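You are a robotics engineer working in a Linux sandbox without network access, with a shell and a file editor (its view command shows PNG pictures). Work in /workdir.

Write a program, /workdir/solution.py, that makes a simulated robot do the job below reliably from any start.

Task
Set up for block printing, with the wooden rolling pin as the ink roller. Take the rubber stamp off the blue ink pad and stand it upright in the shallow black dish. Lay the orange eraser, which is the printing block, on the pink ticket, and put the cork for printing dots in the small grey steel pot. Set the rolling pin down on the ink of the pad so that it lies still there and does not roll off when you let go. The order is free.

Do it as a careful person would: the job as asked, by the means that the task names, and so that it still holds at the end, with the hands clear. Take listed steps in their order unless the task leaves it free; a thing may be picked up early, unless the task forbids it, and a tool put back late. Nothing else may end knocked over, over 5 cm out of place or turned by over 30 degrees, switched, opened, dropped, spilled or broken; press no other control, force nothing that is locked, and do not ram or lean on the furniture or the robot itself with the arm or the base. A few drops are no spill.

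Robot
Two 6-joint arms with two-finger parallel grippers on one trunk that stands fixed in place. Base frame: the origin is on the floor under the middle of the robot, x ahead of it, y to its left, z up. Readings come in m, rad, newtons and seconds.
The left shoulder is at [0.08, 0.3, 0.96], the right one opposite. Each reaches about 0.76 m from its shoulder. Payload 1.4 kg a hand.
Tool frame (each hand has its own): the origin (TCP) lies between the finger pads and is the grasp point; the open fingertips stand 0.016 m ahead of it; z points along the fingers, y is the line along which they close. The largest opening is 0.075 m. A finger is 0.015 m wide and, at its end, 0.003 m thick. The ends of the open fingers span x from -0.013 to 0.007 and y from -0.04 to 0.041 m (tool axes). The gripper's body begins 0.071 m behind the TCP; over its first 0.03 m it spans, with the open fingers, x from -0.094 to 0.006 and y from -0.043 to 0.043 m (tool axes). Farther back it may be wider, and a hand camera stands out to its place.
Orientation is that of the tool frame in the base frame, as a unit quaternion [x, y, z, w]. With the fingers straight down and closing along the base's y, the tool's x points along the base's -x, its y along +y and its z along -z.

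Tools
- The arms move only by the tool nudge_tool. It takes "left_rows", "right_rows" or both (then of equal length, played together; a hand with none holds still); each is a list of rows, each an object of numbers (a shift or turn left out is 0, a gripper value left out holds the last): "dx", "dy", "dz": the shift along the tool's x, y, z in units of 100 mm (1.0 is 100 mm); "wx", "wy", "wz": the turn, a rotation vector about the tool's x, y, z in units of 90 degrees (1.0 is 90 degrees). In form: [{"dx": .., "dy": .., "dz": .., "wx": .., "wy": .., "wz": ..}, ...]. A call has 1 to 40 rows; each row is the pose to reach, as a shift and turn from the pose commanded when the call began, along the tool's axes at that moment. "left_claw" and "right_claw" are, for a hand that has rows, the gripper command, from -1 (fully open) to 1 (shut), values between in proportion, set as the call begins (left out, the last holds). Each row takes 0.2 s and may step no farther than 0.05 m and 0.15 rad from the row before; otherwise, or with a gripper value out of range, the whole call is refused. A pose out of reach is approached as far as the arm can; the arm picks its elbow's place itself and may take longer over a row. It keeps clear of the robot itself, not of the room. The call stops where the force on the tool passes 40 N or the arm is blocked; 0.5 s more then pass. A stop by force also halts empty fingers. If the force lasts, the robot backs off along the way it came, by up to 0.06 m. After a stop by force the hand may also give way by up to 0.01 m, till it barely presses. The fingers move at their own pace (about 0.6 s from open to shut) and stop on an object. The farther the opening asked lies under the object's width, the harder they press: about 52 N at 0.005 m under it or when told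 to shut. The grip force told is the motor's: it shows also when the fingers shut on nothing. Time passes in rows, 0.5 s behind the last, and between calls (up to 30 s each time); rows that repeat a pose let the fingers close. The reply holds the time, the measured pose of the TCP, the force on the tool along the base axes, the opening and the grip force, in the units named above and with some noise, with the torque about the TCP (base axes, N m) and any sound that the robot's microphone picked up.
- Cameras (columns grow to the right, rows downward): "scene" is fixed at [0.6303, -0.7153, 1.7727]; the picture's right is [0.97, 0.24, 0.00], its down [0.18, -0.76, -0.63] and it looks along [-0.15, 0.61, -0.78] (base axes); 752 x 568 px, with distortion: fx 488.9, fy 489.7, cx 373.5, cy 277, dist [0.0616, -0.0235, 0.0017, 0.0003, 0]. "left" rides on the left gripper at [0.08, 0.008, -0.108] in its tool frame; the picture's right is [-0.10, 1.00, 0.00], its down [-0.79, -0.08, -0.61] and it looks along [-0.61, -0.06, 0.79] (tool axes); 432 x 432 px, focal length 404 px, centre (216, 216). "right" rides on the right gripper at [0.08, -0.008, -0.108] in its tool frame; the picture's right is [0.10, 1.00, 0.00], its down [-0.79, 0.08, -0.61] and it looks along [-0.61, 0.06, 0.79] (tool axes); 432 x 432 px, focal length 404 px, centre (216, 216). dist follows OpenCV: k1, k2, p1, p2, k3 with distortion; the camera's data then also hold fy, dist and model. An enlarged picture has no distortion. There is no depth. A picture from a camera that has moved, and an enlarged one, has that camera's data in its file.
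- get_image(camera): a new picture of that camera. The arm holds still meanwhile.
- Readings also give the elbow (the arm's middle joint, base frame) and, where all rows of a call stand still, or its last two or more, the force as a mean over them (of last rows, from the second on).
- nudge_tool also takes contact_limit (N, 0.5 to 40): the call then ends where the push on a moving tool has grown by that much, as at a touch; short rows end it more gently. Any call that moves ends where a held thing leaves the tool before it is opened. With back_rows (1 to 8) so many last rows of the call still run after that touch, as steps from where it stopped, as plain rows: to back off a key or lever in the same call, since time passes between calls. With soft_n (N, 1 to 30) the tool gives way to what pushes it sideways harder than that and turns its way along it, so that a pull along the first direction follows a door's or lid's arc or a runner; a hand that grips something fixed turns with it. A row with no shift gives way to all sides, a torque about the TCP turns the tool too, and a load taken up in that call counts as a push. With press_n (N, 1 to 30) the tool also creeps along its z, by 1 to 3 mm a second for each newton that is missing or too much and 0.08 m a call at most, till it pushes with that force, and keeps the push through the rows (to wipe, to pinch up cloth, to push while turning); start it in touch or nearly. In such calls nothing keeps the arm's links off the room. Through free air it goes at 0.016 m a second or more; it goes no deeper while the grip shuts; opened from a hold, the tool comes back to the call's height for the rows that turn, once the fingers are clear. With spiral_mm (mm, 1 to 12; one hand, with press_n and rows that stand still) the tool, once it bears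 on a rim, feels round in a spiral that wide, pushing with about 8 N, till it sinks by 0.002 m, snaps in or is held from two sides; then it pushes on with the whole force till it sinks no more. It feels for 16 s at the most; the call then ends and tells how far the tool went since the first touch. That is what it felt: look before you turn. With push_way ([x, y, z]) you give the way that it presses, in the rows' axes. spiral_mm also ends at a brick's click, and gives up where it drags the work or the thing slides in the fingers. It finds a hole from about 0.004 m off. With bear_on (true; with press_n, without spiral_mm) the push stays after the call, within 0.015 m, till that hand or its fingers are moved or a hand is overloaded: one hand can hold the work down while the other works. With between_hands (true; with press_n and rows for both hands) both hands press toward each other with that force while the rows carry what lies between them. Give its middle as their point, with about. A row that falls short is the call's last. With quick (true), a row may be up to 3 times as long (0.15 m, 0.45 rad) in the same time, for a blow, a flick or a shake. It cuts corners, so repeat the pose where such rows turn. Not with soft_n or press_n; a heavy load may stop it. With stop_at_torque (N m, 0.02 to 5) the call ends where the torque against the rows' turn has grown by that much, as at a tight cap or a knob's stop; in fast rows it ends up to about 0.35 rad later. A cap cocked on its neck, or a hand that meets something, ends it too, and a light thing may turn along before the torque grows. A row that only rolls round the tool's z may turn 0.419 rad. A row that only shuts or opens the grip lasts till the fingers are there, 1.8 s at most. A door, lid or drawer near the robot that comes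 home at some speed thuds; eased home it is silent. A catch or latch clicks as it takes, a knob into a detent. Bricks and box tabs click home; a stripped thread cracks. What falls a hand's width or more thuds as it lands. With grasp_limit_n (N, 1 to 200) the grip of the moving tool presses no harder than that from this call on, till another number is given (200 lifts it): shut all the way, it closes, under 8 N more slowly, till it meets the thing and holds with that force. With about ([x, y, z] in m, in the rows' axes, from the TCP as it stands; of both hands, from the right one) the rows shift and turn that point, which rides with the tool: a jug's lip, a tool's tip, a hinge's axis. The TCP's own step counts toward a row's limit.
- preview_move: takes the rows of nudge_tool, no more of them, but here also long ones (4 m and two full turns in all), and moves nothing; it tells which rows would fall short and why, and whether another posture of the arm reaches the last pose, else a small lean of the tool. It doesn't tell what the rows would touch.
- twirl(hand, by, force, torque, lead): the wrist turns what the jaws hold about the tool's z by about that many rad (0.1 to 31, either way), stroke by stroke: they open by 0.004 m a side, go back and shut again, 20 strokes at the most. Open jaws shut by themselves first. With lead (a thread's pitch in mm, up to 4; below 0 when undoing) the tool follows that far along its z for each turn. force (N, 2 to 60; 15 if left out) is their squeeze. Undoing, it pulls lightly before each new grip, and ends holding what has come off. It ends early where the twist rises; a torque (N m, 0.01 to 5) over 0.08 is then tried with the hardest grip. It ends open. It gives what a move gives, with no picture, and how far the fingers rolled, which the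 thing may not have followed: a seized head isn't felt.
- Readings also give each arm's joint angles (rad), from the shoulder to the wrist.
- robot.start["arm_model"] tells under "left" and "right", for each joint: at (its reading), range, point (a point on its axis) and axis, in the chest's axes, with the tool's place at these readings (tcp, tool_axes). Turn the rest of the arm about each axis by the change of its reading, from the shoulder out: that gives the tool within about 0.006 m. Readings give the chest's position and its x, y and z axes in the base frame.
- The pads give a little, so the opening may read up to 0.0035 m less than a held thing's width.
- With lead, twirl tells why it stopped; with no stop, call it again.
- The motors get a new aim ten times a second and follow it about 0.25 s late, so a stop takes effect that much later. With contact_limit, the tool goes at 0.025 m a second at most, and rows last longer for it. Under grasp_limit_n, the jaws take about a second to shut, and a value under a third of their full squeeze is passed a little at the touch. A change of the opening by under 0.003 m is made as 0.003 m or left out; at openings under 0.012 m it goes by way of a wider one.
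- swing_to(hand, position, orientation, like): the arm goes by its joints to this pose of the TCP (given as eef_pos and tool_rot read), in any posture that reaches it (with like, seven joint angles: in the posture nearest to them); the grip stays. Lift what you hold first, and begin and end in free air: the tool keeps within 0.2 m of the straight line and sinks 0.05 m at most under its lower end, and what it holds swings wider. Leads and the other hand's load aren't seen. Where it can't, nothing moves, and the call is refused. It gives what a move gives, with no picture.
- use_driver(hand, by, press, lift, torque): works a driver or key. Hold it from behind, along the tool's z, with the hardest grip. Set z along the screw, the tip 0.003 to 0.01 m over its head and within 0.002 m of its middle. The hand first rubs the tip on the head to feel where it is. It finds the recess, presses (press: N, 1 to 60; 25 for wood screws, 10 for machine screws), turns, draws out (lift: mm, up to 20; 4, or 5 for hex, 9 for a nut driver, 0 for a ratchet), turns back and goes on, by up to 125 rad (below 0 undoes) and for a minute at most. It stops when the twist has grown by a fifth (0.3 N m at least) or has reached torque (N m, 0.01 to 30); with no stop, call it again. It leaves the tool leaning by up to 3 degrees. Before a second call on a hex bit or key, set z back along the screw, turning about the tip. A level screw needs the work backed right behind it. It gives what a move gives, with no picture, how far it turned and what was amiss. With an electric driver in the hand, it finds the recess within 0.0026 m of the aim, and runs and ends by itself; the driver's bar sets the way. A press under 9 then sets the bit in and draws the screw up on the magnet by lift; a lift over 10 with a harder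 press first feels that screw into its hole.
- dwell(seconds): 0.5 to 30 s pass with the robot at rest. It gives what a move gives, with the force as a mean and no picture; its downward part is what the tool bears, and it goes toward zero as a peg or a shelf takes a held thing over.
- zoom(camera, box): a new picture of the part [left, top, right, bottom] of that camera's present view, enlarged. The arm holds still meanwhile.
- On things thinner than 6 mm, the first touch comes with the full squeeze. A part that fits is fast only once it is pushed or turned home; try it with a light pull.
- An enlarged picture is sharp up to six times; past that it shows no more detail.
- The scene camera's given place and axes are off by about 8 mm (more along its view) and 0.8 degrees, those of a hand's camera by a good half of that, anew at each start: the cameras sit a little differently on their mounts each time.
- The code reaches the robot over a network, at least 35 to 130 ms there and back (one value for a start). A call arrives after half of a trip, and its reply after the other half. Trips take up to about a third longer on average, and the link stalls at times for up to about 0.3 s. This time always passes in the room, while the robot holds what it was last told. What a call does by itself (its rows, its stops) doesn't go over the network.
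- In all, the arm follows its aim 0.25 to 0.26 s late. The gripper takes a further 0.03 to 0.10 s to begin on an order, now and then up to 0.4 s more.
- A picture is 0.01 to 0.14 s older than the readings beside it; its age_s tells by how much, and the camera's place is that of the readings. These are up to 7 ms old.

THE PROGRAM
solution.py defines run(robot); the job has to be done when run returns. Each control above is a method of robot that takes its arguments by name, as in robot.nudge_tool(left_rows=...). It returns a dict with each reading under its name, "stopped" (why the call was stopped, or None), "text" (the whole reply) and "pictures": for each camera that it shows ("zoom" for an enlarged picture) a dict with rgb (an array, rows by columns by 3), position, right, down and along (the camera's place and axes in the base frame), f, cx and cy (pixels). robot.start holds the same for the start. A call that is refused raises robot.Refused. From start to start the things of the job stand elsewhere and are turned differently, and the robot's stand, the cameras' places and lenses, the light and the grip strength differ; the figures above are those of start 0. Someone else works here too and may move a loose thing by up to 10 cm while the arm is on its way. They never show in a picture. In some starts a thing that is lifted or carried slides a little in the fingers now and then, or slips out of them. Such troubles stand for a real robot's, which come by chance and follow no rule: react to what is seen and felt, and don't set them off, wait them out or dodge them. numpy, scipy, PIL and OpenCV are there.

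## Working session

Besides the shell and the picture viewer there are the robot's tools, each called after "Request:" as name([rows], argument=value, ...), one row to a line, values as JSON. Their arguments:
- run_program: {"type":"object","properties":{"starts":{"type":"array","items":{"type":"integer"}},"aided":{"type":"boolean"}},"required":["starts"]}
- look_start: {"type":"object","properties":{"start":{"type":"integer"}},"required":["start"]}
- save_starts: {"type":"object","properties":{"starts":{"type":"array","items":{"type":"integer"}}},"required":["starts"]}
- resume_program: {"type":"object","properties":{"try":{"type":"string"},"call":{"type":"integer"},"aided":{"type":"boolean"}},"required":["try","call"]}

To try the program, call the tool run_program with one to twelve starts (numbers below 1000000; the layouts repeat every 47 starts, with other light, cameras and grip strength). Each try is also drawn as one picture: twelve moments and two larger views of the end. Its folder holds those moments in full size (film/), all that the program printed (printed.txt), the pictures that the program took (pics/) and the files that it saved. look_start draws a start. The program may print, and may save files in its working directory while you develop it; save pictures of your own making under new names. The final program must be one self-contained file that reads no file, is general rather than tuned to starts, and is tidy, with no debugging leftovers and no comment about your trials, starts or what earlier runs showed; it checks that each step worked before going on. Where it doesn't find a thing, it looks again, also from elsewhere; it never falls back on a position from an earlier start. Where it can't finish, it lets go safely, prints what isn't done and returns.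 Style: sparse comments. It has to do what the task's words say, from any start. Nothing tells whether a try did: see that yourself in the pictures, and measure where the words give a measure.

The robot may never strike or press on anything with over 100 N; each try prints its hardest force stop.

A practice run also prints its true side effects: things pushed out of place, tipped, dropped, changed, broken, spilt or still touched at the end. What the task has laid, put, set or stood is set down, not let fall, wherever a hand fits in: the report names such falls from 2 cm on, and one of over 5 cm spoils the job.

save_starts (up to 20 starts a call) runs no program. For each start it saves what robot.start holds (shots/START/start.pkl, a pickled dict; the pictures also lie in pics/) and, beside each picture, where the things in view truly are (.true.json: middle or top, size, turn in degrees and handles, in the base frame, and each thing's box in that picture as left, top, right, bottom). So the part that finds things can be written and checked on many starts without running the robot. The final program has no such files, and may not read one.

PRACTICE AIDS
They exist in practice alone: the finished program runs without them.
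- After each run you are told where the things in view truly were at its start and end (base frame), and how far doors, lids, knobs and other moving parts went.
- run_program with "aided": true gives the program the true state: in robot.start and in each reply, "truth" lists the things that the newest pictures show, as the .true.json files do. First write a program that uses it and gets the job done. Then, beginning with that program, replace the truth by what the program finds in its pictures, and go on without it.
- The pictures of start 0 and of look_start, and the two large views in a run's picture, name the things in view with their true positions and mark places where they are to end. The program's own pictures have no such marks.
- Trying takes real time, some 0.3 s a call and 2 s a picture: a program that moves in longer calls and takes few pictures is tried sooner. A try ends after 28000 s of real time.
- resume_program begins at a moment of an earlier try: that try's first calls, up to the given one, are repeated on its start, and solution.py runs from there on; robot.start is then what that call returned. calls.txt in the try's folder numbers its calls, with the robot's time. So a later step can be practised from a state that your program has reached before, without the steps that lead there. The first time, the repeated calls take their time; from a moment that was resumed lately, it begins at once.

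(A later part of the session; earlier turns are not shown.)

View /workdir/dev/m1.png

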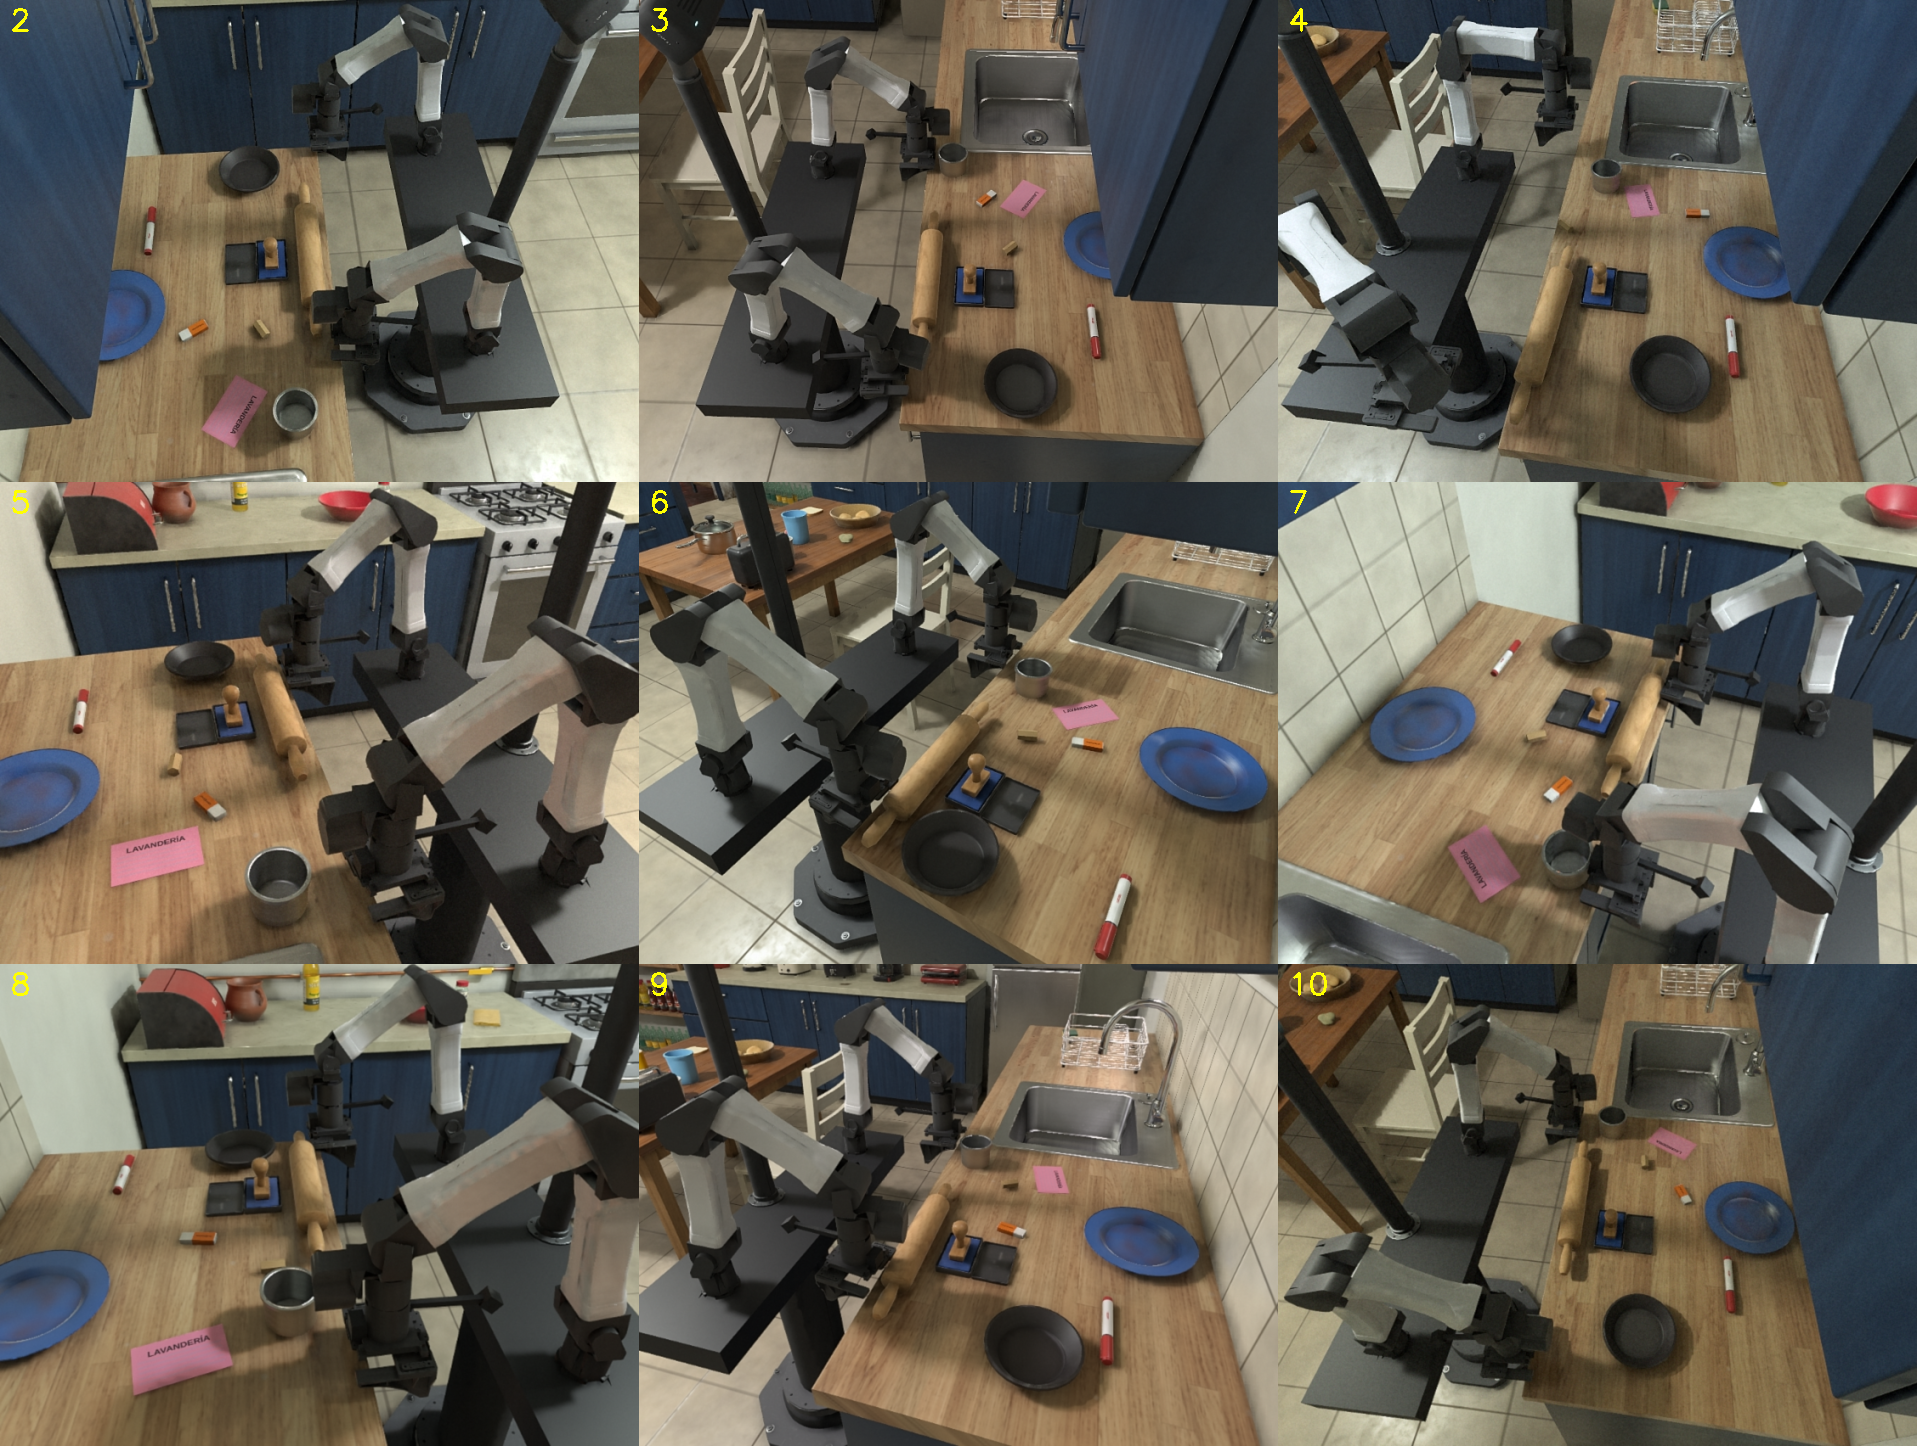

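```bash
cd /workdir; cat > dev/kin.py <<'E'
import numpy as np,pickle
from scipy.spatial.transform import Rotation as Rot
class Kin:
    def __init__(s,m,chest):
        s.at=np.array(m['at']);s.rng=np.array(m['range']);s.pt=np.array(m['point'])+chest;s.ax=np.array(m['axis'])
        s.tcp=np.array(m['tcp'])+chest;s.R=Rot.from_matrix(np.array(m['tool_axes']).T).as_matrix()
        s.J=[0,1,3,4,5,6]
    def fk(s,q,jac=False):
        R=np.eye(3);t=np.zeros(3);A=[];P=[]
        for j in s.J:
            a=s.ax[j]/np.linalg.norm(s.ax[j])
            A.append(R@a);P.append(R@s.pt[j]+t)
            Rj=Rot.from_rotvec(a*(q[j]-s.at[j])).as_matrix()
            t=t+R@(s.pt[j]-Rj@s.pt[j]);R=R@Rj
        p=R@s.tcp+t
        if jac: return p,R@s.R,np.array([np.r_[np.cross(a,p-c),a] for a,c in zip(A,P)]).T,P
        return p,R@s.R
    def ik(s,p,R,q0=None):
        q=np.array(s.at if q0 is None else q0,float)
        for i in range(60):
            pp,RR,J,_=s.fk(q,True)
            e=np.r_[p-pp,0.2*Rot.from_matrix(R@RR.T).as_rotvec()]
            if np.linalg.norm(e)<1e-4:break
            J=J*np.array([1,1,1,.2,.2,.2])[:,None]
            dq=np.linalg.solve(J.T@J+1e-4*np.eye(6),J.T@e)
            dq*=min(1,0.4/np.abs(dq).max())
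            q[s.J]+=dq;q=np.clip(q,s.rng[:,0],s.rng[:,1])
        return q,np.linalg.norm(e)
D=np.diag([-1.,1,-1])
if __name__=='__main__':
    d=pickle.load(open('shots/0/start.pkl','rb'))
    k=Kin(d['arm_model']['right'],np.array(d['chest position']))
    for tilt in (0,15,30):
      print('tilt',tilt)
      for z in (0.93,1.0,1.05,1.1,1.15,1.2,1.25):
        o=f'{z:.2f} '
        for r in np.arange(0.2,0.8,0.05):
            R=Rot.from_euler('y',-tilt,degrees=True).as_matrix()@D
            q,e=k.ik(np.array([0.06+r,-0.3,z]),R)
            o+=f'{r:.2f}:{"ok" if e<1e-3 else "--"} '
        print(o)
E
python3 dev/kin.py
cat > solution.py <<'E'
import numpy as np, pickle, cv2
def run(robot):
    T={t['name']+('_top' if 'top' in t else ''):t for t in robot.start['truth']} if isinstance(robot.start['truth'],list) else robot.start['truth']
    print(T)
    for n in ['rubber stamp','cork','eraser','small steel pot','dark dish','ink pad']:
        b=T[n]['box'];cx,cy=(b[0]+b[2])/2,(b[1]+b[3])/2
        r=robot.zoom(camera='scene',box=[int(cx-60),int(cy-60),int(cx+60),int(cy+60)])
        p=r['pictures']['zoom']
        print(r['text'][:200], {k:(v if k!='rgb' else v.shape) for k,v in p.items()})
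    r=robot.zoom(camera='right',box=[0,0,432,432])
    p=r['pictures']['zoom']
    print(r['text'][:200], {k:(v if k!='rgb' else v.shape) for k,v in p.items()})
    r=robot.zoom(camera='scene',box=[0,0,752,568])
    p=r['pictures']['zoom']
    print(r['text'][:200], {k:(v if k!='rgb' else v.shape) for k,v in p.items()})
    r=robot.zoom(camera='scene',box=[100,100,500,300])
    p=r['pictures']['zoom']
    print(r['text'][:200], {k:(v if k!='rgb' else v.shape) for k,v in p.items()})
E
```

```text
tilt 0
0.93 0.20:ok 0.25:ok 0.30:ok 0.35:ok 0.40:ok 0.45:-- 0.50:-- 0.55:-- 0.60:-- 0.65:-- 0.70:-- 0.75:-- 0.80:-- 
1.00 0.20:ok 0.25:ok 0.30:ok 0.35:ok 0.40:-- 0.45:-- 0.50:-- 0.55:-- 0.60:-- 0.65:-- 0.70:-- 0.75:-- 0.80:-- 
1.05 0.20:-- 0.25:-- 0.30:-- 0.35:-- 0.40:-- 0.45:-- 0.50:-- 0.55:-- 0.60:-- 0.65:-- 0.70:-- 0.75:-- 0.80:-- 
1.10 0.20:-- 0.25:-- 0.30:-- 0.35:-- 0.40:-- 0.45:-- 0.50:-- 0.55:-- 0.60:-- 0.65:-- 0.70:-- 0.75:-- 0.80:-- 
1.15 0.20:-- 0.25:-- 0.30:-- 0.35:-- 0.40:-- 0.45:-- 0.50:-- 0.55:-- 0.60:-- 0.65:-- 0.70:-- 0.75:-- 0.80:-- 
1.20 0.20:-- 0.25:-- 0.30:-- 0.35:-- 0.40:-- 0.45:-- 0.50:-- 0.55:-- 0.60:-- 0.65:-- 0.70:-- 0.75:-- 0.80:-- 
1.25 0.20:-- 0.25:-- 0.30:-- 0.35:-- 0.40:-- 0.45:-- 0.50:-- 0.55:-- 0.60:-- 0.65:-- 0.70:-- 0.75:-- 0.80:-- 
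tilt 15
0.93 0.20:ok 0.25:ok 0.30:ok 0.35:ok 0.40:ok 0.45:ok 0.50:ok 0.55:-- 0.60:-- 0.65:-- 0.70:-- 0.75:-- 0.80:-- 
1.00 0.20:ok 0.25:ok 0.30:ok 0.35:ok 0.40:ok 0.45:ok 0.50:-- 0.55:-- 0.60:-- 0.65:-- 0.70:-- 0.75:-- 0.80:-- 
1.05 0.20:ok 0.25:ok 0.30:ok 0.35:ok 0.40:ok 0.45:-- 0.50:-- 0.55:-- 0.60:-- 0.65:-- 0.70:-- 0.75:-- 0.80:-- 
1.10 0.20:-- 0.25:-- 0.30:-- 0.35:-- 0.40:-- 0.45:-- 0.50:-- 0.55:-- 0.60:-- 0.65:-- 0.70:-- 0.75:-- 0.80:-- 
1.15 0.20:-- 0.25:-- 0.30:-- 0.35:-- 0.40:-- 0.45:-- 0.50:-- 0.55:-- 0.60:-- 0.65:-- 0.70:-- 0.75:-- 0.80:-- 
1.20 0.20:-- 0.25:-- 0.30:-- 0.35:-- 0.40:-- 0.45:-- 0.50:-- 0.55:-- 0.60:-- 0.65:-- 0.70:-- 0.75:-- 0.80:-- 
1.25 0.20:-- 0.25:-- 0.30:-- 0.35:-- 0.40:-- 0.45:-- 0.50:-- 0.55:-- 0.60:-- 0.65:-- 0.70:-- 0.75:-- 0.80:-- 
tilt 30
0.93 0.20:ok 0.25:ok 0.30:ok 0.35:ok 0.40:ok 0.45:ok 0.50:ok 0.55:ok 0.60:-- 0.65:-- 0.70:-- 0.75:-- 0.80:-- 
1.00 0.20:ok 0.25:ok 0.30:ok 0.35:ok 0.40:ok 0.45:ok 0.50:ok 0.55:-- 0.60:-- 0.65:-- 0.70:-- 0.75:-- 0.80:-- 
1.05 0.20:ok 0.25:ok 0.30:ok 0.35:ok 0.40:ok 0.45:ok 0.50:ok 0.55:-- 0.60:-- 0.65:-- 0.70:-- 0.75:-- 0.80:-- 
1.10 0.20:ok 0.25:ok 0.30:ok 0.35:ok 0.40:ok 0.45:ok 0.50:-- 0.55:-- 0.60:-- 0.65:-- 0.70:-- 0.75:-- 0.80:-- 
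1.15 0.20:-- 0.25:ok 0.30:ok 0.35:ok 0.40:-- 0.45:-- 0.50:-- 0.55:-- 0.60:-- 0.65:-- 0.70:-- 0.75:-- 0.80:-- 
1.20 0.20:-- 0.25:-- 0.30:-- 0.35:-- 0.40:-- 0.45:-- 0.50:-- 0.55:-- 0.60:-- 0.65:-- 0.70:-- 0.75:-- 0.80:-- 
1.25 0.20:-- 0.25:-- 0.30:-- 0.35:-- 0.40:-- 0.45:-- 0.50:-- 0.55:-- 0.60:-- 0.65:-- 0.70:-- 0.75:-- 0.80:-- 
```

Request:
run_program(starts=[6], aided=true)

```text
start 6: the program crashed; ended at 0 s after 0 calls; force stops 0; side effects: none; picture: runs/005_start6/film.png
truly, at the start (base frame, m): rubber stamp middle [0.514, -0.11, 0.963], turned -90.0 degrees; dark dish middle [0.548, -0.259, 0.926], turned 88.0 degrees; eraser middle [0.655, 0.113, 0.916], turned -164.0 degrees; laundry ticket middle [0.618, 0.212, 0.911], turned 47.0 degrees; cork middle [0.539, 0.071, 0.921], turned 114.0 degrees; small steel pot middle [0.477, 0.235, 0.943], turned 38.0 degrees; rolling pin middle [0.425, -0.11, 0.938], turned -90.0 degrees; ink pad top [0.514, -0.11, 0.924], turned -90.0 degrees; ink pad middle [0.55, -0.11, 0.918], turned -90.0 degrees
truly, at the end (base frame, m): rubber stamp middle [0.514, -0.11, 0.963], turned -90.0 degrees; dark dish middle [0.548, -0.259, 0.926], turned 88.0 degrees; eraser middle [0.655, 0.113, 0.916], turned -164.0 degrees; laundry ticket middle [0.618, 0.212, 0.911], turned 47.0 degrees; cork middle [0.539, 0.071, 0.921], turned 114.0 degrees; small steel pot middle [0.477, 0.235, 0.943], turned 38.0 degrees; rolling pin middle [0.425, -0.11, 0.938], turned -90.0 degrees; ink pad top [0.514, -0.11, 0.924], turned -90.0 degrees; ink pad middle [0.55, -0.11, 0.918], turned -90.0 degrees
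{'rubber stamp': {'name': 'rubber stamp', 'centre': [0.514, -0.11, 0.963], 'size': [0.062, 0.032, 0.078], 'yaw': -90.0, 'tilt': 0, 'foot_top_z': [0.924, 1.002], 'handles': [[0.514, -0.11, 0.985]]}, 'dark dish': {'name': 'dark dish', 'centre': [0.548, -0.259, 0.926], 'size': [0.15, 0.15, 0.032], 'yaw': 88.0, 'tilt': 0, 'foot_top_z': [0.91, 0.942]}, 'eraser': {'name': 'eraser', 'centre': [0.655, 0.113, 0.916], 'size': [0.062, 0.022, 0.012], 'yaw': -164.0, 'tilt': 0, 'foot_top_z': [0.91, 0.922]}, 'laundry ticket': {'name': 'laundry ticket', 'centre': [0.618, 0.212, 0.911], 'size': [0.127, 0.076, 0.002], 'yaw': 47.0, 'tilt': 0, 'foot_top_z': [0.91, 0.912]}, 'cork': {'name': 'cork', 'centre': [0.539, 0.071, 0.921], 'size': [0.019, 0.04, 0.022], 'yaw': 114.0, 'tilt': 0, 'foot_top_z': [0.91, 0.932]}, 'small steel pot': {'name': 'small steel pot', 'centre': [0.477, 0.235, 0.943], 'size': [0.08, 0.08, 0.065], 'yaw': 38.0, 'tilt': 0, 'foot_top_z': [0.91, 0.975]}, 'rolling pin': {'name': 'rolling pin', 'centre': [0.425, -0.11, 0.938], 'size': [0.42, 0.055, 0.055], 'yaw': -90.0, 'tilt': 0, 'foot_top_z': [0.91, 0.965], 'handles': [[0.425, 0.06, 0.938], [0.425, -0.28, 0.938]]}, 'ink pad_top': {'name': 'ink pad', 'top': [0.514, -0.11, 0.924], 'size': [0.096, 0.058], 'yaw': -90.0}, 'ink pad': {'name': 'ink pad', 'centre': [0.55, -0.11, 0.918], 'size': [0.11, 0.144, 0.016], 'yaw': -90.0, 'tilt': 0, 'foot_top_z': [0.91, 0.926]}}
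Traceback (most recent call last):
  File "solution.py", line 6, in run
    b=T[n]['box'];cx,cy=(b[0]+b[2])/2,(b[1]+b[3])/2
      ~~~~^^^^^^^
KeyError: 'box'
```

```bash
cd /workdir; cat > solution.py <<'E'
import numpy as np, pickle, cv2
def proj(c,P):
    d=np.array(P)-c['position'];x,y,z=d@c['right'],d@c['down'],d@c['along']
    return c['cx']+c['f']*x/z,c['cy']+c['f']*y/z
def run(robot):
    T={t['name']+('_top' if 'top' in t else ''):t for t in robot.start['truth']}
    c=robot.start['pictures']['scene']
    def z(P,h):
        cx,cy=proj(c,P)
        r=robot.zoom(camera='scene',box=[int(cx-h),int(cy-h),int(cx+h),int(cy+h)])
        p=r['pictures']['zoom']
        print(r['text'][:200], {k:(v if k!='rgb' else v.shape) for k,v in p.items()})
    for n in ['rubber stamp','cork','eraser','small steel pot','dark dish']:
        z(T[n]['centre'],60)
    z(np.array(robot.start['left_eef_pos'])+[0,0,.1],90)
    for cam,b in [('right',[0,0,432,432]),('scene',[0,0,752,568]),('scene',[100,100,500,300])]:
        r=robot.zoom(camera=cam,box=b)
        p=r['pictures']['zoom']
        print(r['text'][:200], {k:(v if k!='rgb' else v.shape) for k,v in p.items()})
E
```

```text
(no output)
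```

Request:
run_program(starts=[6], aided=true)

```text
start 6: the program ran to its end; ended at 1 s after 9 calls; force stops 0; side effects: none; picture: runs/006_start6/film.png
truly, at the start (base frame, m): rubber stamp middle [0.514, -0.11, 0.963], turned -90.0 degrees; dark dish middle [0.548, -0.259, 0.926], turned 88.0 degrees; eraser middle [0.655, 0.113, 0.916], turned -164.0 degrees; laundry ticket middle [0.618, 0.212, 0.911], turned 47.0 degrees; cork middle [0.539, 0.071, 0.921], turned 114.0 degrees; small steel pot middle [0.477, 0.235, 0.943], turned 38.0 degrees; rolling pin middle [0.425, -0.11, 0.938], turned -90.0 degrees; ink pad top [0.514, -0.11, 0.924], turned -90.0 degrees; ink pad middle [0.55, -0.11, 0.918], turned -90.0 degrees
truly, at the end (base frame, m): rubber stamp middle [0.514, -0.11, 0.963], turned -90.0 degrees; dark dish middle [0.548, -0.259, 0.926], turned 88.0 degrees; eraser middle [0.655, 0.113, 0.916], turned -164.0 degrees; laundry ticket middle [0.618, 0.212, 0.911], turned 47.0 degrees; cork middle [0.539, 0.071, 0.921], turned 114.0 degrees; small steel pot middle [0.477, 0.235, 0.943], turned 38.0 degrees; rolling pin middle [0.425, -0.11, 0.938], turned -90.0 degrees; ink pad top [0.514, -0.11, 0.924], turned -90.0 degrees; ink pad middle [0.55, -0.11, 0.918], turned -90.0 degrees
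 'f': 2591.8, 'cx': 269.2, 'cy': -9.3, 'age_s': 0.107, 'rgb': (567, 752, 3)}
4.74 times; it has an f, cx and cy of its own {'position': array([ 0.7811, -0.6386,  1.5794]), 'right': array([0.8636, 0.5043, 0.    ]), 'down': array([ 0.3217, -0.5509, -0.7701]), 'along': array([-0.3883,  0.665 , -0.638 ]), 'f': 2586.5, 'cx': -8.9, 'cy': 184.5, 'age_s': 0.066, 'rgb': (567, 752, 3)}
4.75 times; it has an f, cx and cy of its own {'position': array([ 0.7811, -0.6386,  1.5794]), 'right': array([0.8636, 0.5043, 0.    ]), 'down': array([ 0.3217, -0.5509, -0.7701]), 'along': array([-0.3883,  0.665 , -0.638 ]), 'f': 2591.8, 'cx': -338.7, 'cy': 137.4, 'age_s': 0.083, 'rgb': (567, 752, 3)}
4.74 times; it has an f, cx and cy of its own {'position': array([ 0.7811, -0.6386,  1.5794]), 'right': array([0.8636, 0.5043, 0.    ]), 'down': array([ 0.3217, -0.5509, -0.7701]), 'along': array([-0.3883,  0.665 , -0.638 ]), 'f': 2584.8, 'cx': -37.1, 'cy': 491.5, 'age_s': 0.109, 'rgb': (567, 752, 3)}
4.81 times; it has an f, cx and cy of its own {'position': array([ 0.7811, -0.6386,  1.5794]), 'right': array([0.8636, 0.5043, 0.    ]), 'down': array([ 0.3217, -0.5509, -0.7701]), 'along': array([-0.3883,  0.665 , -0.638 ]), 'f': 2625.4, 'cx': 412.0, 'cy': -464.4, 'age_s': 0.059, 'rgb': (567, 752, 3)}
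3.17 times; it has an f, cx and cy of its own {'position': array([ 0.7811, -0.6386,  1.5794]), 'right': array([0.8636, 0.5043, 0.    ]), 'down': array([ 0.3217, -0.5509, -0.7701]), 'along': array([-0.3883,  0.665 , -0.638 ]), 'f': 1730.6, 'cx': 286.0, 'cy': 592.4, 'age_s': 0.066, 'rgb': (567, 752, 3)}
1.00 times; it has an f, cx and cy of its own {'position': array([ 0.2198, -0.2537,  0.9922]), 'right': array([-0.0969,  0.9953,  0.0053]), 'down': array([0.7861, 0.0733, 0.6138]), 'along': array([ 0.6105,  0.0637, -0.7895]), 'f': 404.1, 'cx': 216.0, 'cy': 216.0, 'age_s': 0.027, 'rgb': (432, 432, 3)}
1.02 times; it has an f, cx and cy of its own {'position': array([ 0.7811, -0.6386,  1.5794]), 'right': array([0.8636, 0.5043, 0.    ]), 'down': array([ 0.3217, -0.5509, -0.7701]), 'along': array([-0.3883,  0.665 , -0.638 ]), 'f': 553.5, 'cx': 373.7, 'cy': 277.4, 'age_s': 0.099, 'rgb': (567, 752, 3)}
1.90 times; it has an f, cx and cy of its own {'position': array([ 0.7811, -0.6386,  1.5794]), 'right': array([0.8636, 0.5043, 0.    ]), 'down': array([ 0.3217, -0.5509, -0.7701]), 'along': array([-0.3883,  0.665 , -0.638 ]), 'f': 1035.8, 'cx': 512.5, 'cy': 428.6, 'age_s': 0.048, 'rgb': (567, 752, 3)}
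```

```bash
cd /workdir; ls runs/006_start6 runs/006_start6/pics; cat > dev/sheet.py <<'E'
import sys,cv2,numpy as np
def sheet(files,out,cols=3,w=640):
    ims=[]
    for f in files:
        im=cv2.imread(f) if isinstance(f,str) else f
        im=cv2.resize(im,(w,int(w*im.shape[0]/im.shape[1])),interpolation=cv2.INTER_AREA)
        if isinstance(f,str): cv2.putText(im,f.split('/')[-1][:-4],(5,18),0,.55,(0,255,255),2)
        ims.append(im)
    h=max(i.shape[0] for i in ims)
    ims=[cv2.copyMakeBorder(i,0,h-i.shape[0],0,0,0) for i in ims]
    while len(ims)%cols: ims.append(ims[0]*0)
    cv2.imwrite(out,np.vstack([np.hstack(ims[i:i+cols]) for i in range(0,len(ims),cols)]))
if __name__=='__main__':
    sheet(sys.argv[3:],'/workdir/dev/s.png',int(sys.argv[1]),int(sys.argv[2]))
E
python3 dev/sheet.py 3 600 $(ls runs/006_start6/pics/*zoom*.png | head -6)
```

```text
runs/006_start6:
calls.txt
film
film.png
pics
printed.txt
solution.py

runs/006_start6/pics:
000_left.json
000_left.png
000_right.json
000_right.png
000_scene.json
000_scene.png
001_zoom.json
001_zoom.png
002_zoom.json
002_zoom.png
003_zoom.json
003_zoom.png
004_zoom.json
004_zoom.png
005_zoom.json
005_zoom.png
006_zoom.json
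006_zoom.png
007_zoom.json
007_zoom.png
008_zoom.json
008_zoom.png
009_zoom.json
009_zoom.png
```

View /workdir/dev/s.png

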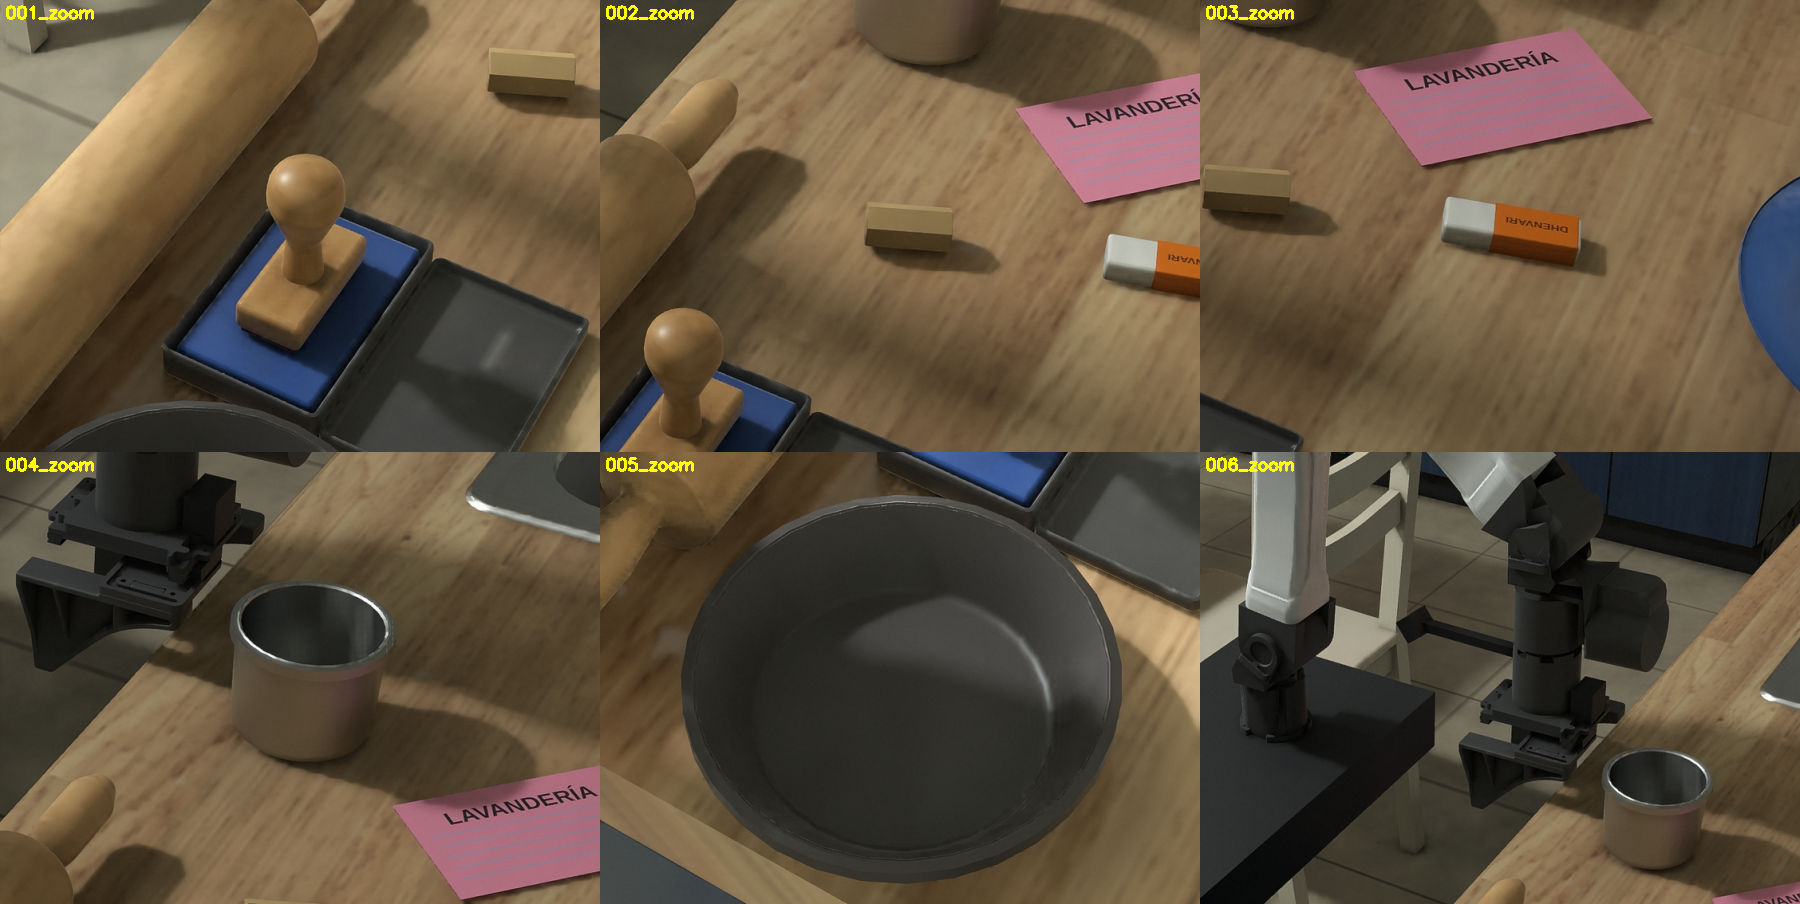

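```bash
cd /workdir; cat > dev/base.py <<'E'
import numpy as np, pickle, cv2
from scipy.spatial.transform import Rotation as Rot
D=np.diag([-1.,1,-1])
def rv(v): return Rot.from_rotvec(v).as_matrix()
def logm(R): return Rot.from_matrix(R).as_rotvec()
class Kin:
    def __init__(s,m,chest):
        s.at=np.array(m['at']);s.rng=np.array(m['range']);s.pt=np.array(m['point'])+chest;s.ax=np.array(m['axis'])
        s.tcp=np.array(m['tcp'])+chest;s.R=Rot.from_matrix(np.array(m['tool_axes']).T).as_matrix()
        s.J=[0,1,3,4,5,6]
    def fk(s,q,jac=False):
        R=np.eye(3);t=np.zeros(3);A=[];P=[]
        for j in s.J:
            a=s.ax[j]/np.linalg.norm(s.ax[j])
            A.append(R@a);P.append(R@s.pt[j]+t)
            Rj=rv(a*(q[j]-s.at[j]))
            t=t+R@(s.pt[j]-Rj@s.pt[j]);R=R@Rj
        p=R@s.tcp+t
        if jac: return p,R@s.R,np.array([np.r_[np.cross(a,p-c),a] for a,c in zip(A,P)]).T,P
        return p,R@s.R
    def ik(s,p,R,q0=None):
        q=np.array(s.at if q0 is None else q0,float)
        for i in range(60):
            pp,RR,J,_=s.fk(q,True)
            e=np.r_[p-pp,0.2*logm(R@RR.T)]
            if np.linalg.norm(e)<1e-4:break
            J=J*np.array([1,1,1,.2,.2,.2])[:,None]
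            dq=np.linalg.solve(J.T@J+1e-4*np.eye(6),J.T@e)
            dq*=min(1,0.4/np.abs(dq).max())
            q[s.J]+=dq;q=np.clip(q,s.rng[:,0],s.rng[:,1])
        return q,np.linalg.norm(e)
def proj(c,P):
    d=np.array(P)-c['position'];x,y,z=d@c['right'],d@c['down'],d@c['along']
    return c['cx']+c['f']*x/z,c['cy']+c['f']*y/z
class Bot:
    def __init__(s,robot):
        s.r=robot;s.last=robot.start;s.log=[('start',{},robot.start)]
        s.k={h:Kin(robot.start['arm_model'][h],np.array(robot.start['chest position'])) for h in('left','right')}
        s.cmd={h:s.pose(h) for h in s.k}
    def pose(s,h): return np.array(s.last[h+'_eef_pos']),Rot.from_quat(s.last[h+'_tool_rot']).as_matrix()
    def q(s,h): return np.array(s.last[h+'_joint angles'])
    def call(s,n,**k):
        r=getattr(s.r,n)(**k);s.log.append((n,k,r,dict(s.cmd)))
        if 'left_eef_pos' in r or 'right_eef_pos' in r: s.last={**s.last,**r}
        return r
    def rows(s,h,poses,**k):
        p0,R0=s.cmd[h];rows=[]
        for p,R in poses:
            d=R0.T@(p-p0)/.1;w=logm(R0.T@R)/(np.pi/2)
            rows.append(dict(zip(['dx','dy','dz','wx','wy','wz'],map(float,np.r_[d,w]))))
        s.cmd[h]=poses[-1]
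        r=s.call('nudge_tool',**{h+'_rows':rows},**k)
        p,R=s.pose(h)
        print(h,'cmd',np.round(poses[-1][0],4),'err mm',np.round((p-poses[-1][0])*1e3,1),'deg',np.round(np.degrees(logm(R@poses[-1][1].T)),1),'F',r[h+'_ft_force'],'t',r['time'],r['stopped'])
        return r
    def line(s,h,p,R=None,step=.035,**k):
        p0,R0=s.cmd[h];R=R0 if R is None else R;p=np.array(p);w=logm(R0.T@R)
        n=int(max(np.linalg.norm(p-p0)/step,np.linalg.norm(w)/.12))+1
        return s.rows(h,[(p0+(p-p0)*i/n,R0@rv(w*i/n)) for i in range(1,n+1)],**k)
    def joint(s,h,q,**k):
        K=s.k[h];q0,_=K.ik(*s.cmd[h],s.q(h));q=np.array(q)
        for n in range(1,41):
            P=[K.fk(q0+(q-q0)*i/n) for i in range(n+1)]
            if all(np.linalg.norm(a[0]-b[0])<.04 and np.linalg.norm(logm(a[1].T@b[1]))<.13 for a,b in zip(P,P[1:])):break
        return s.rows(h,P[1:],**k)
    def save(s): pickle.dump(s.log,open('log.pkl','wb'))
E
cat > dev/p1.py <<'E'
def run(robot):
    b=Bot(robot);c=robot.start['pictures']['scene']
    def z(P,h):
        cx,cy=proj(c,P)
        b.call('zoom',camera='scene',box=[int(cx-h*1.32),int(cy-h),int(cx+h*1.32),int(cy+h)])
    print(b.call('preview_move',left_rows=[{'dz':-1},{'dz':-1,'dx':-5}]))
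    for h in('left','right'):
        p,R=b.cmd[h]
        r=b.line(h,[p[0],p[1],1.02])
    print(r['text'],r.keys(),r['pictures'].keys())
    def ori(az,tilt,roll): return rv([0,0,np.radians(az)])@rv([0,-np.radians(tilt),0])@D@rv([0,0,np.radians(roll)])
    h='right'
    for P,o in [([.45,-.3,1.15],(0,50,0)),([.5,-.3,1.15],(0,50,90)),([.5,-.3,1.15],(0,50,-90)),([.6,-.3,1.15],(0,90,90)),([.6,-.3,1.15],(0,90,0)),([.6,-.3,1.15],(0,90,-90))]:
        q,e=b.k[h].ik(np.array(P),ori(*o),b.q(h));print(e,q)
        b.joint(h,q)
        p,R=b.pose(h);z(p-R[:,2]*.06,110)
    b.line(h,b.cmd[h][0],right_claw=1)
    b.call('dwell',seconds=1)
    p,R=b.pose(h);z(p-R[:,2]*.06,110)
    b.call('get_image',camera='right')
    b.save()
E
cat dev/base.py dev/p1.py > solution.py
```

```text
(no output)
```

Request:
run_program(starts=[6], aided=true)

```text
start 6: the program ran to its end; ended at 31 s after 19 calls; force stops 0; side effects: none; picture: runs/007_start6/film.png
truly, at the start (base frame, m): rubber stamp middle [0.514, -0.11, 0.963], turned -90.0 degrees; dark dish middle [0.548, -0.259, 0.926], turned 88.0 degrees; eraser middle [0.655, 0.113, 0.916], turned -164.0 degrees; laundry ticket middle [0.618, 0.212, 0.911], turned 47.0 degrees; cork middle [0.539, 0.071, 0.921], turned 114.0 degrees; small steel pot middle [0.477, 0.235, 0.943], turned 38.0 degrees; rolling pin middle [0.425, -0.11, 0.938], turned -90.0 degrees; ink pad top [0.514, -0.11, 0.924], turned -90.0 degrees; ink pad middle [0.55, -0.11, 0.918], turned -90.0 degrees
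truly, at the end (base frame, m): rubber stamp middle [0.514, -0.11, 0.963], turned -90.0 degrees; dark dish middle [0.548, -0.259, 0.926], turned 88.0 degrees; eraser middle [0.655, 0.113, 0.916], turned -164.0 degrees; laundry ticket middle [0.618, 0.212, 0.911], turned 47.0 degrees; cork middle [0.539, 0.071, 0.921], turned 114.0 degrees; small steel pot middle [0.477, 0.235, 0.943], turned 38.0 degrees; rolling pin middle [0.425, -0.11, 0.938], turned -90.0 degrees; ink pad middle [0.55, -0.11, 0.918], turned -90.0 degrees; marker pen middle [0.8, -0.22, 0.919], turned -90.0 degrees
466, 1.562, -0.005]
left_elbow: [0.1011, 0.2998, 1.2229]
right_eef_pos: [0.2955, -0.2437, 1.016]
right_tool_rot: [0.0, 1.0, 0.002, -0.005]
right_ft_force: [-3.6, -1.1, -4.1]
right_ft_torque: [0.04, -0.04, 0.01]
right_finger_gap: 0.075
right_gripper_force: 0.1
right_joint angles: [0.195, 0.066, 0.0, 1.616, 1.47, 1.566, 0.195]
right_elbow: [0.097, -0.293, 1.2231]
right joints allow a turn about the tool's z of: [1.92, -2.443]
chest position: [0.0, 0.0001, 0.9601]
chest axes: [[1.0, 0.0, 0.0], [0.0, 1.0, 0.0], [0.0, 0.0, 1.0]] dict_keys(['stopped', 'text', 'time', 'left_eef_pos', 'left_tool_rot', 'left_ft_force', 'left_ft_torque', 'left_finger_gap', 'left_gripper_force', 'left_joint angles', 'left_elbow', 'right_eef_pos', 'right_tool_rot', 'right_ft_force', 'right_ft_torque', 'right_finger_gap', 'right_gripper_force', 'right_joint angles', 'right_elbow', "right joints allow a turn about the tool's z of", 'chest position', 'chest axes', 'truth', 'pictures']) dict_keys([])
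7.091068917597686e-05 [-1.23979938e-04 -4.07086107e-02  0.00000000e+00  1.38135822e+00
  9.28436835e-01  1.57070782e+00 -7.71379154e-05]
right cmd [ 0.45 -0.3   1.15] err mm [-2.   2.7 -5.5] deg [ 0.2  1.5 -0.1] F [1.1, 0.9, -0.8] t 5.1 None
7.999463505160696e-06 [-1.40357385e-01  9.84764376e-04  0.00000000e+00  1.48422528e+00
  7.88651547e-01  1.46335027e+00  1.48024439e+00]
right cmd [ 0.5  -0.3   1.15] err mm [-2.4  0.   1.4] deg [-0.4 -0.   0.1] F [-2.6, 1.6, -2.7] t 8.5 None
3.046255242640321e-06 [ 1.39519186e-01  3.39525190e-04  0.00000000e+00  1.48530845e+00
  7.88163159e-01  1.67749569e+00 -1.48072164e+00]
right cmd [ 0.5  -0.3   1.15] err mm [-0.7 -0.1 -0.7] deg [ 0.5  0.1 -0.1] F [2.2, -0.3, 1.2] t 14.3 None
9.437659557669764e-05 [-0.11761241  0.15268101  0.          1.94383924 -0.52585865  1.45317627
  1.57082885]
right cmd [ 0.5999 -0.3     1.15  ] err mm [-1.6  1.1  6.5] deg [-0.5 -0.4  0. ] F [0.7, 1.3, 4.1] t 20.5 None
2.1819417898615403e-05 [-1.81436489e-04  1.10145033e-01  0.00000000e+00  1.81401072e+00
 -3.53221803e-01  1.57056198e+00  2.62180374e-05]
right cmd [ 0.6  -0.3   1.15] err mm [  1.3   0.1 -10.5] deg [ 0.3  1.  -0. ] F [0.6, -1.5, -2.6] t 23.9 None
1.739517761619667e-05 [ 0.11693519  0.15289182  0.          1.94393837 -0.52594885  1.68773367
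 -1.57075691]
right cmd [ 0.6  -0.3   1.15] err mm [-1.8 -0.6  6.6] deg [ 0.3 -0.4  0.2] F [1.4, -1.0, 2.0] t 27.3 None
right cmd [ 0.6  -0.3   1.15] err mm [-1.8 -1.   6.1] deg [ 0.3 -0.3  0.2] F [0.3, -0.3, 1.6] t 28.7 None
```

```bash
cd /workdir; head -c 900 runs/007_start6/printed.txt; ls runs/007_start6 runs/007_start6/pics | tr '\n' ' '; python3 dev/sheet.py 3 600 $(ls runs/007_start6/pics/*zoom*.png | sed -n '1p;2p;4,7p')
```

```text
{'stopped': None, 'text': 'left hand would fall short: row 2 (row 2: joint 4 at its end (1 is at the shoulder); short by 0.361 m and 0.0 rad; no clear posture reaches the last pose from here)', 'left hand would fall short': 'row 2 (row 2: joint 4 at its end (1 is at the shoulder); short by 0.361 m and 0.0 rad; no clear posture reaches the last pose from here)', 'truth': [{'name': 'rubber stamp', 'centre': [0.514, -0.11, 0.963], 'size': [0.062, 0.032, 0.078], 'yaw': -90.0, 'tilt': 0, 'foot_top_z': [0.924, 1.002], 'handles': [[0.514, -0.11, 0.985]]}, {'name': 'dark dish', 'centre': [0.548, -0.259, 0.926], 'size': [0.15, 0.15, 0.032], 'yaw': 88.0, 'tilt': 0, 'foot_top_z': [0.91, 0.942]}, {'name': 'eraser', 'centre': [0.655, 0.113, 0.916], 'size': [0.062, 0.022, 0.012], 'yaw': -164.0, 'tilt': 0, 'foot_top_z': [0.91, 0.922]}, {'name': 'laundry ticket', 'centre': [0.618, 0.212, 0.911], 'size':runs/007_start6: calls.txt film film.png log.pkl pics printed.txt solution.py  runs/007_start6/pics: 000_left.json 000_left.png 000_right.json 000_right.png 000_scene.json 000_scene.png 006_zoom.json 006_zoom.png 008_zoom.json 008_zoom.png 011_zoom.json 011_zoom.png 014_zoom.json 014_zoom.png 016_zoom.json 016_zoom.png 019_zoom.json 019_zoom.png 022_zoom.json 022_zoom.png 023_right.json 023_right.png 
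```

View /workdir/dev/s.png

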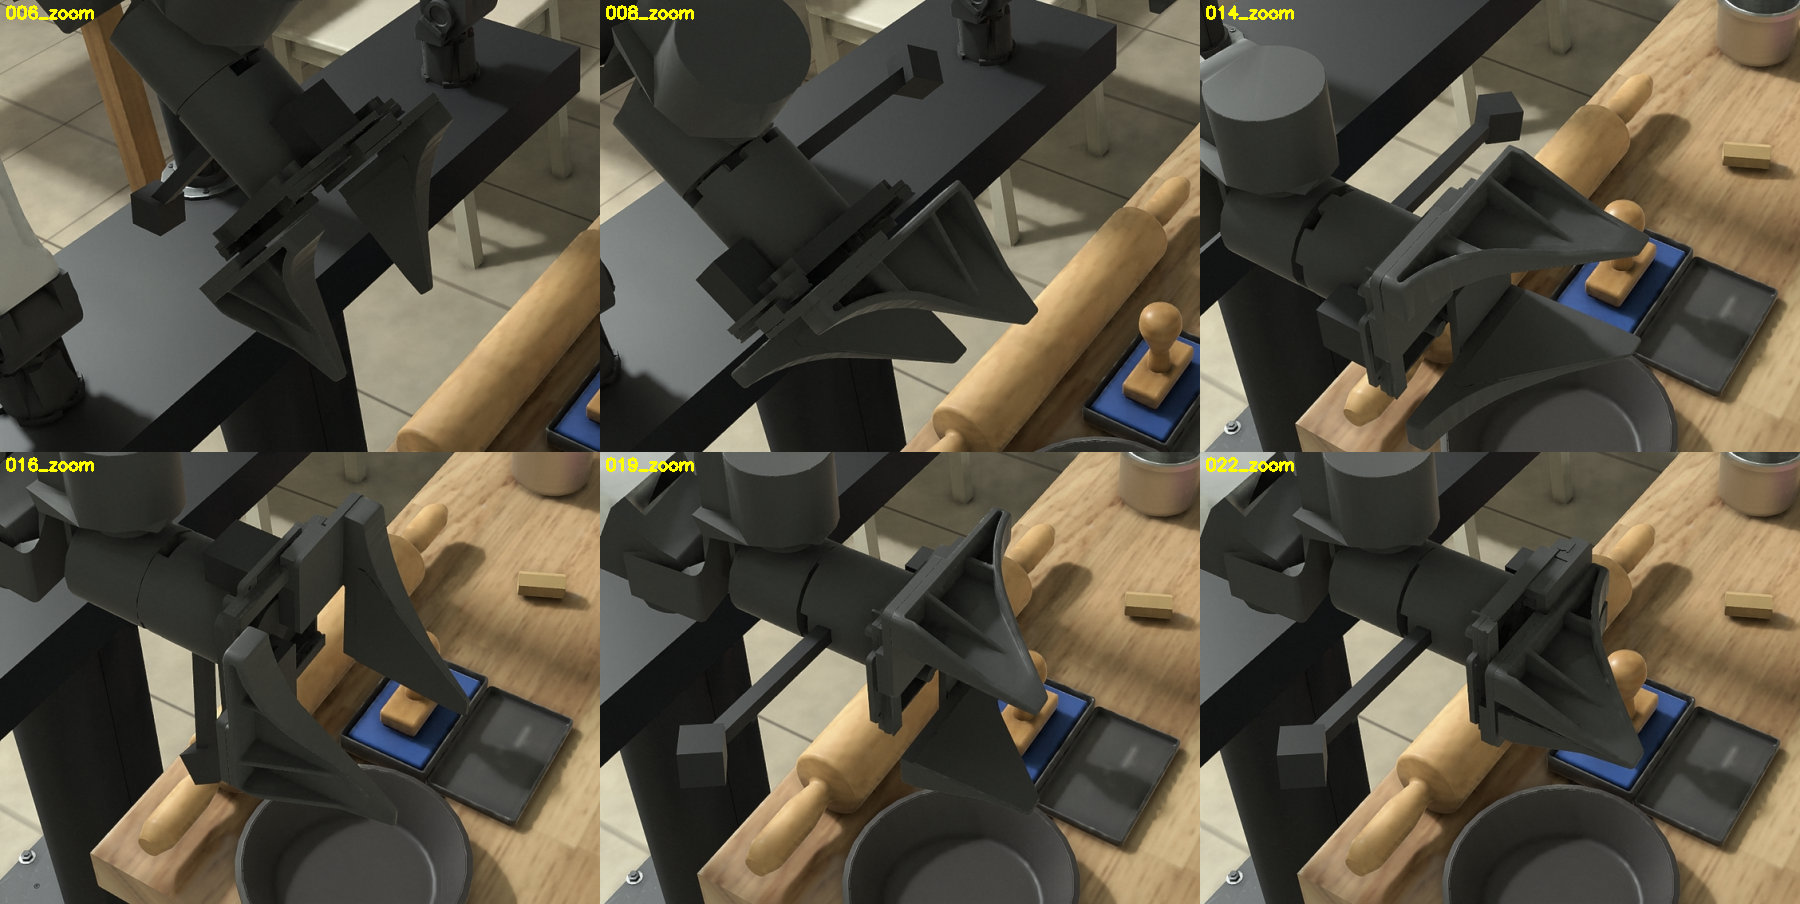

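```bash
cd /workdir; cat > dev/rect.py <<'E'
import sys;sys.path.insert(0,'dev')
from base import *
L=pickle.load(open('runs/007_start6/log.pkl','rb'))
outs=[];last=None;k=0
for e in L:
    r=e[2]
    if 'right_eef_pos' in r: last=r
    if e[0]=='zoom':
        k+=1
        c=r['pictures']['zoom'];p=np.array(last['right_eef_pos']);R=Rot.from_quat(last['right_tool_rot']).as_matrix()
        if k not in (3,4,7,1):continue
        s=2800
        X,Z=np.meshgrid(np.arange(-.13,.13,1/s),np.arange(-.26,.04,1/s))
        if k==1:
            P=np.stack([X*0-.044,X,Z],-1)
        else:
            sg=np.sign((c['position']-p)@R[:,1])
            P=np.stack([X,X*0+(0 if k==7 else -sg*.0375),Z],-1)
        u,v=proj(c,P@R.T+p)
        im=cv2.remap(c['rgb'][...,::-1],u.astype('f4'),v.astype('f4'),1)
        im=(255*(im/255.)**.55).astype('u1')
        for x in np.arange(-.12,.13,.02):
            cv2.line(im,(int((x+.13)*s),0),(int((x+.13)*s),2000),(0,200,0) if abs(x)>1e-6 else (0,0,255),1);cv2.putText(im,f'{x*1e3:.0f}',(int((x+.13)*s),15),0,.45,(0,255,255),1)
        for z in np.arange(-.24,.04,.02):
            cv2.line(im,(0,int((z+.26)*s)),(2000,int((z+.26)*s)),(0,200,0) if abs(z)>1e-6 else (0,0,255),1);cv2.putText(im,f'{z*1e3:.0f}',(0,int((z+.26)*s)),0,.45,(0,255,255),1)
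        outs.append(im)
cv2.imwrite('dev/s.png',np.hstack(outs[1:]))
E
python3 dev/rect.py
```

```text
(no output)
```

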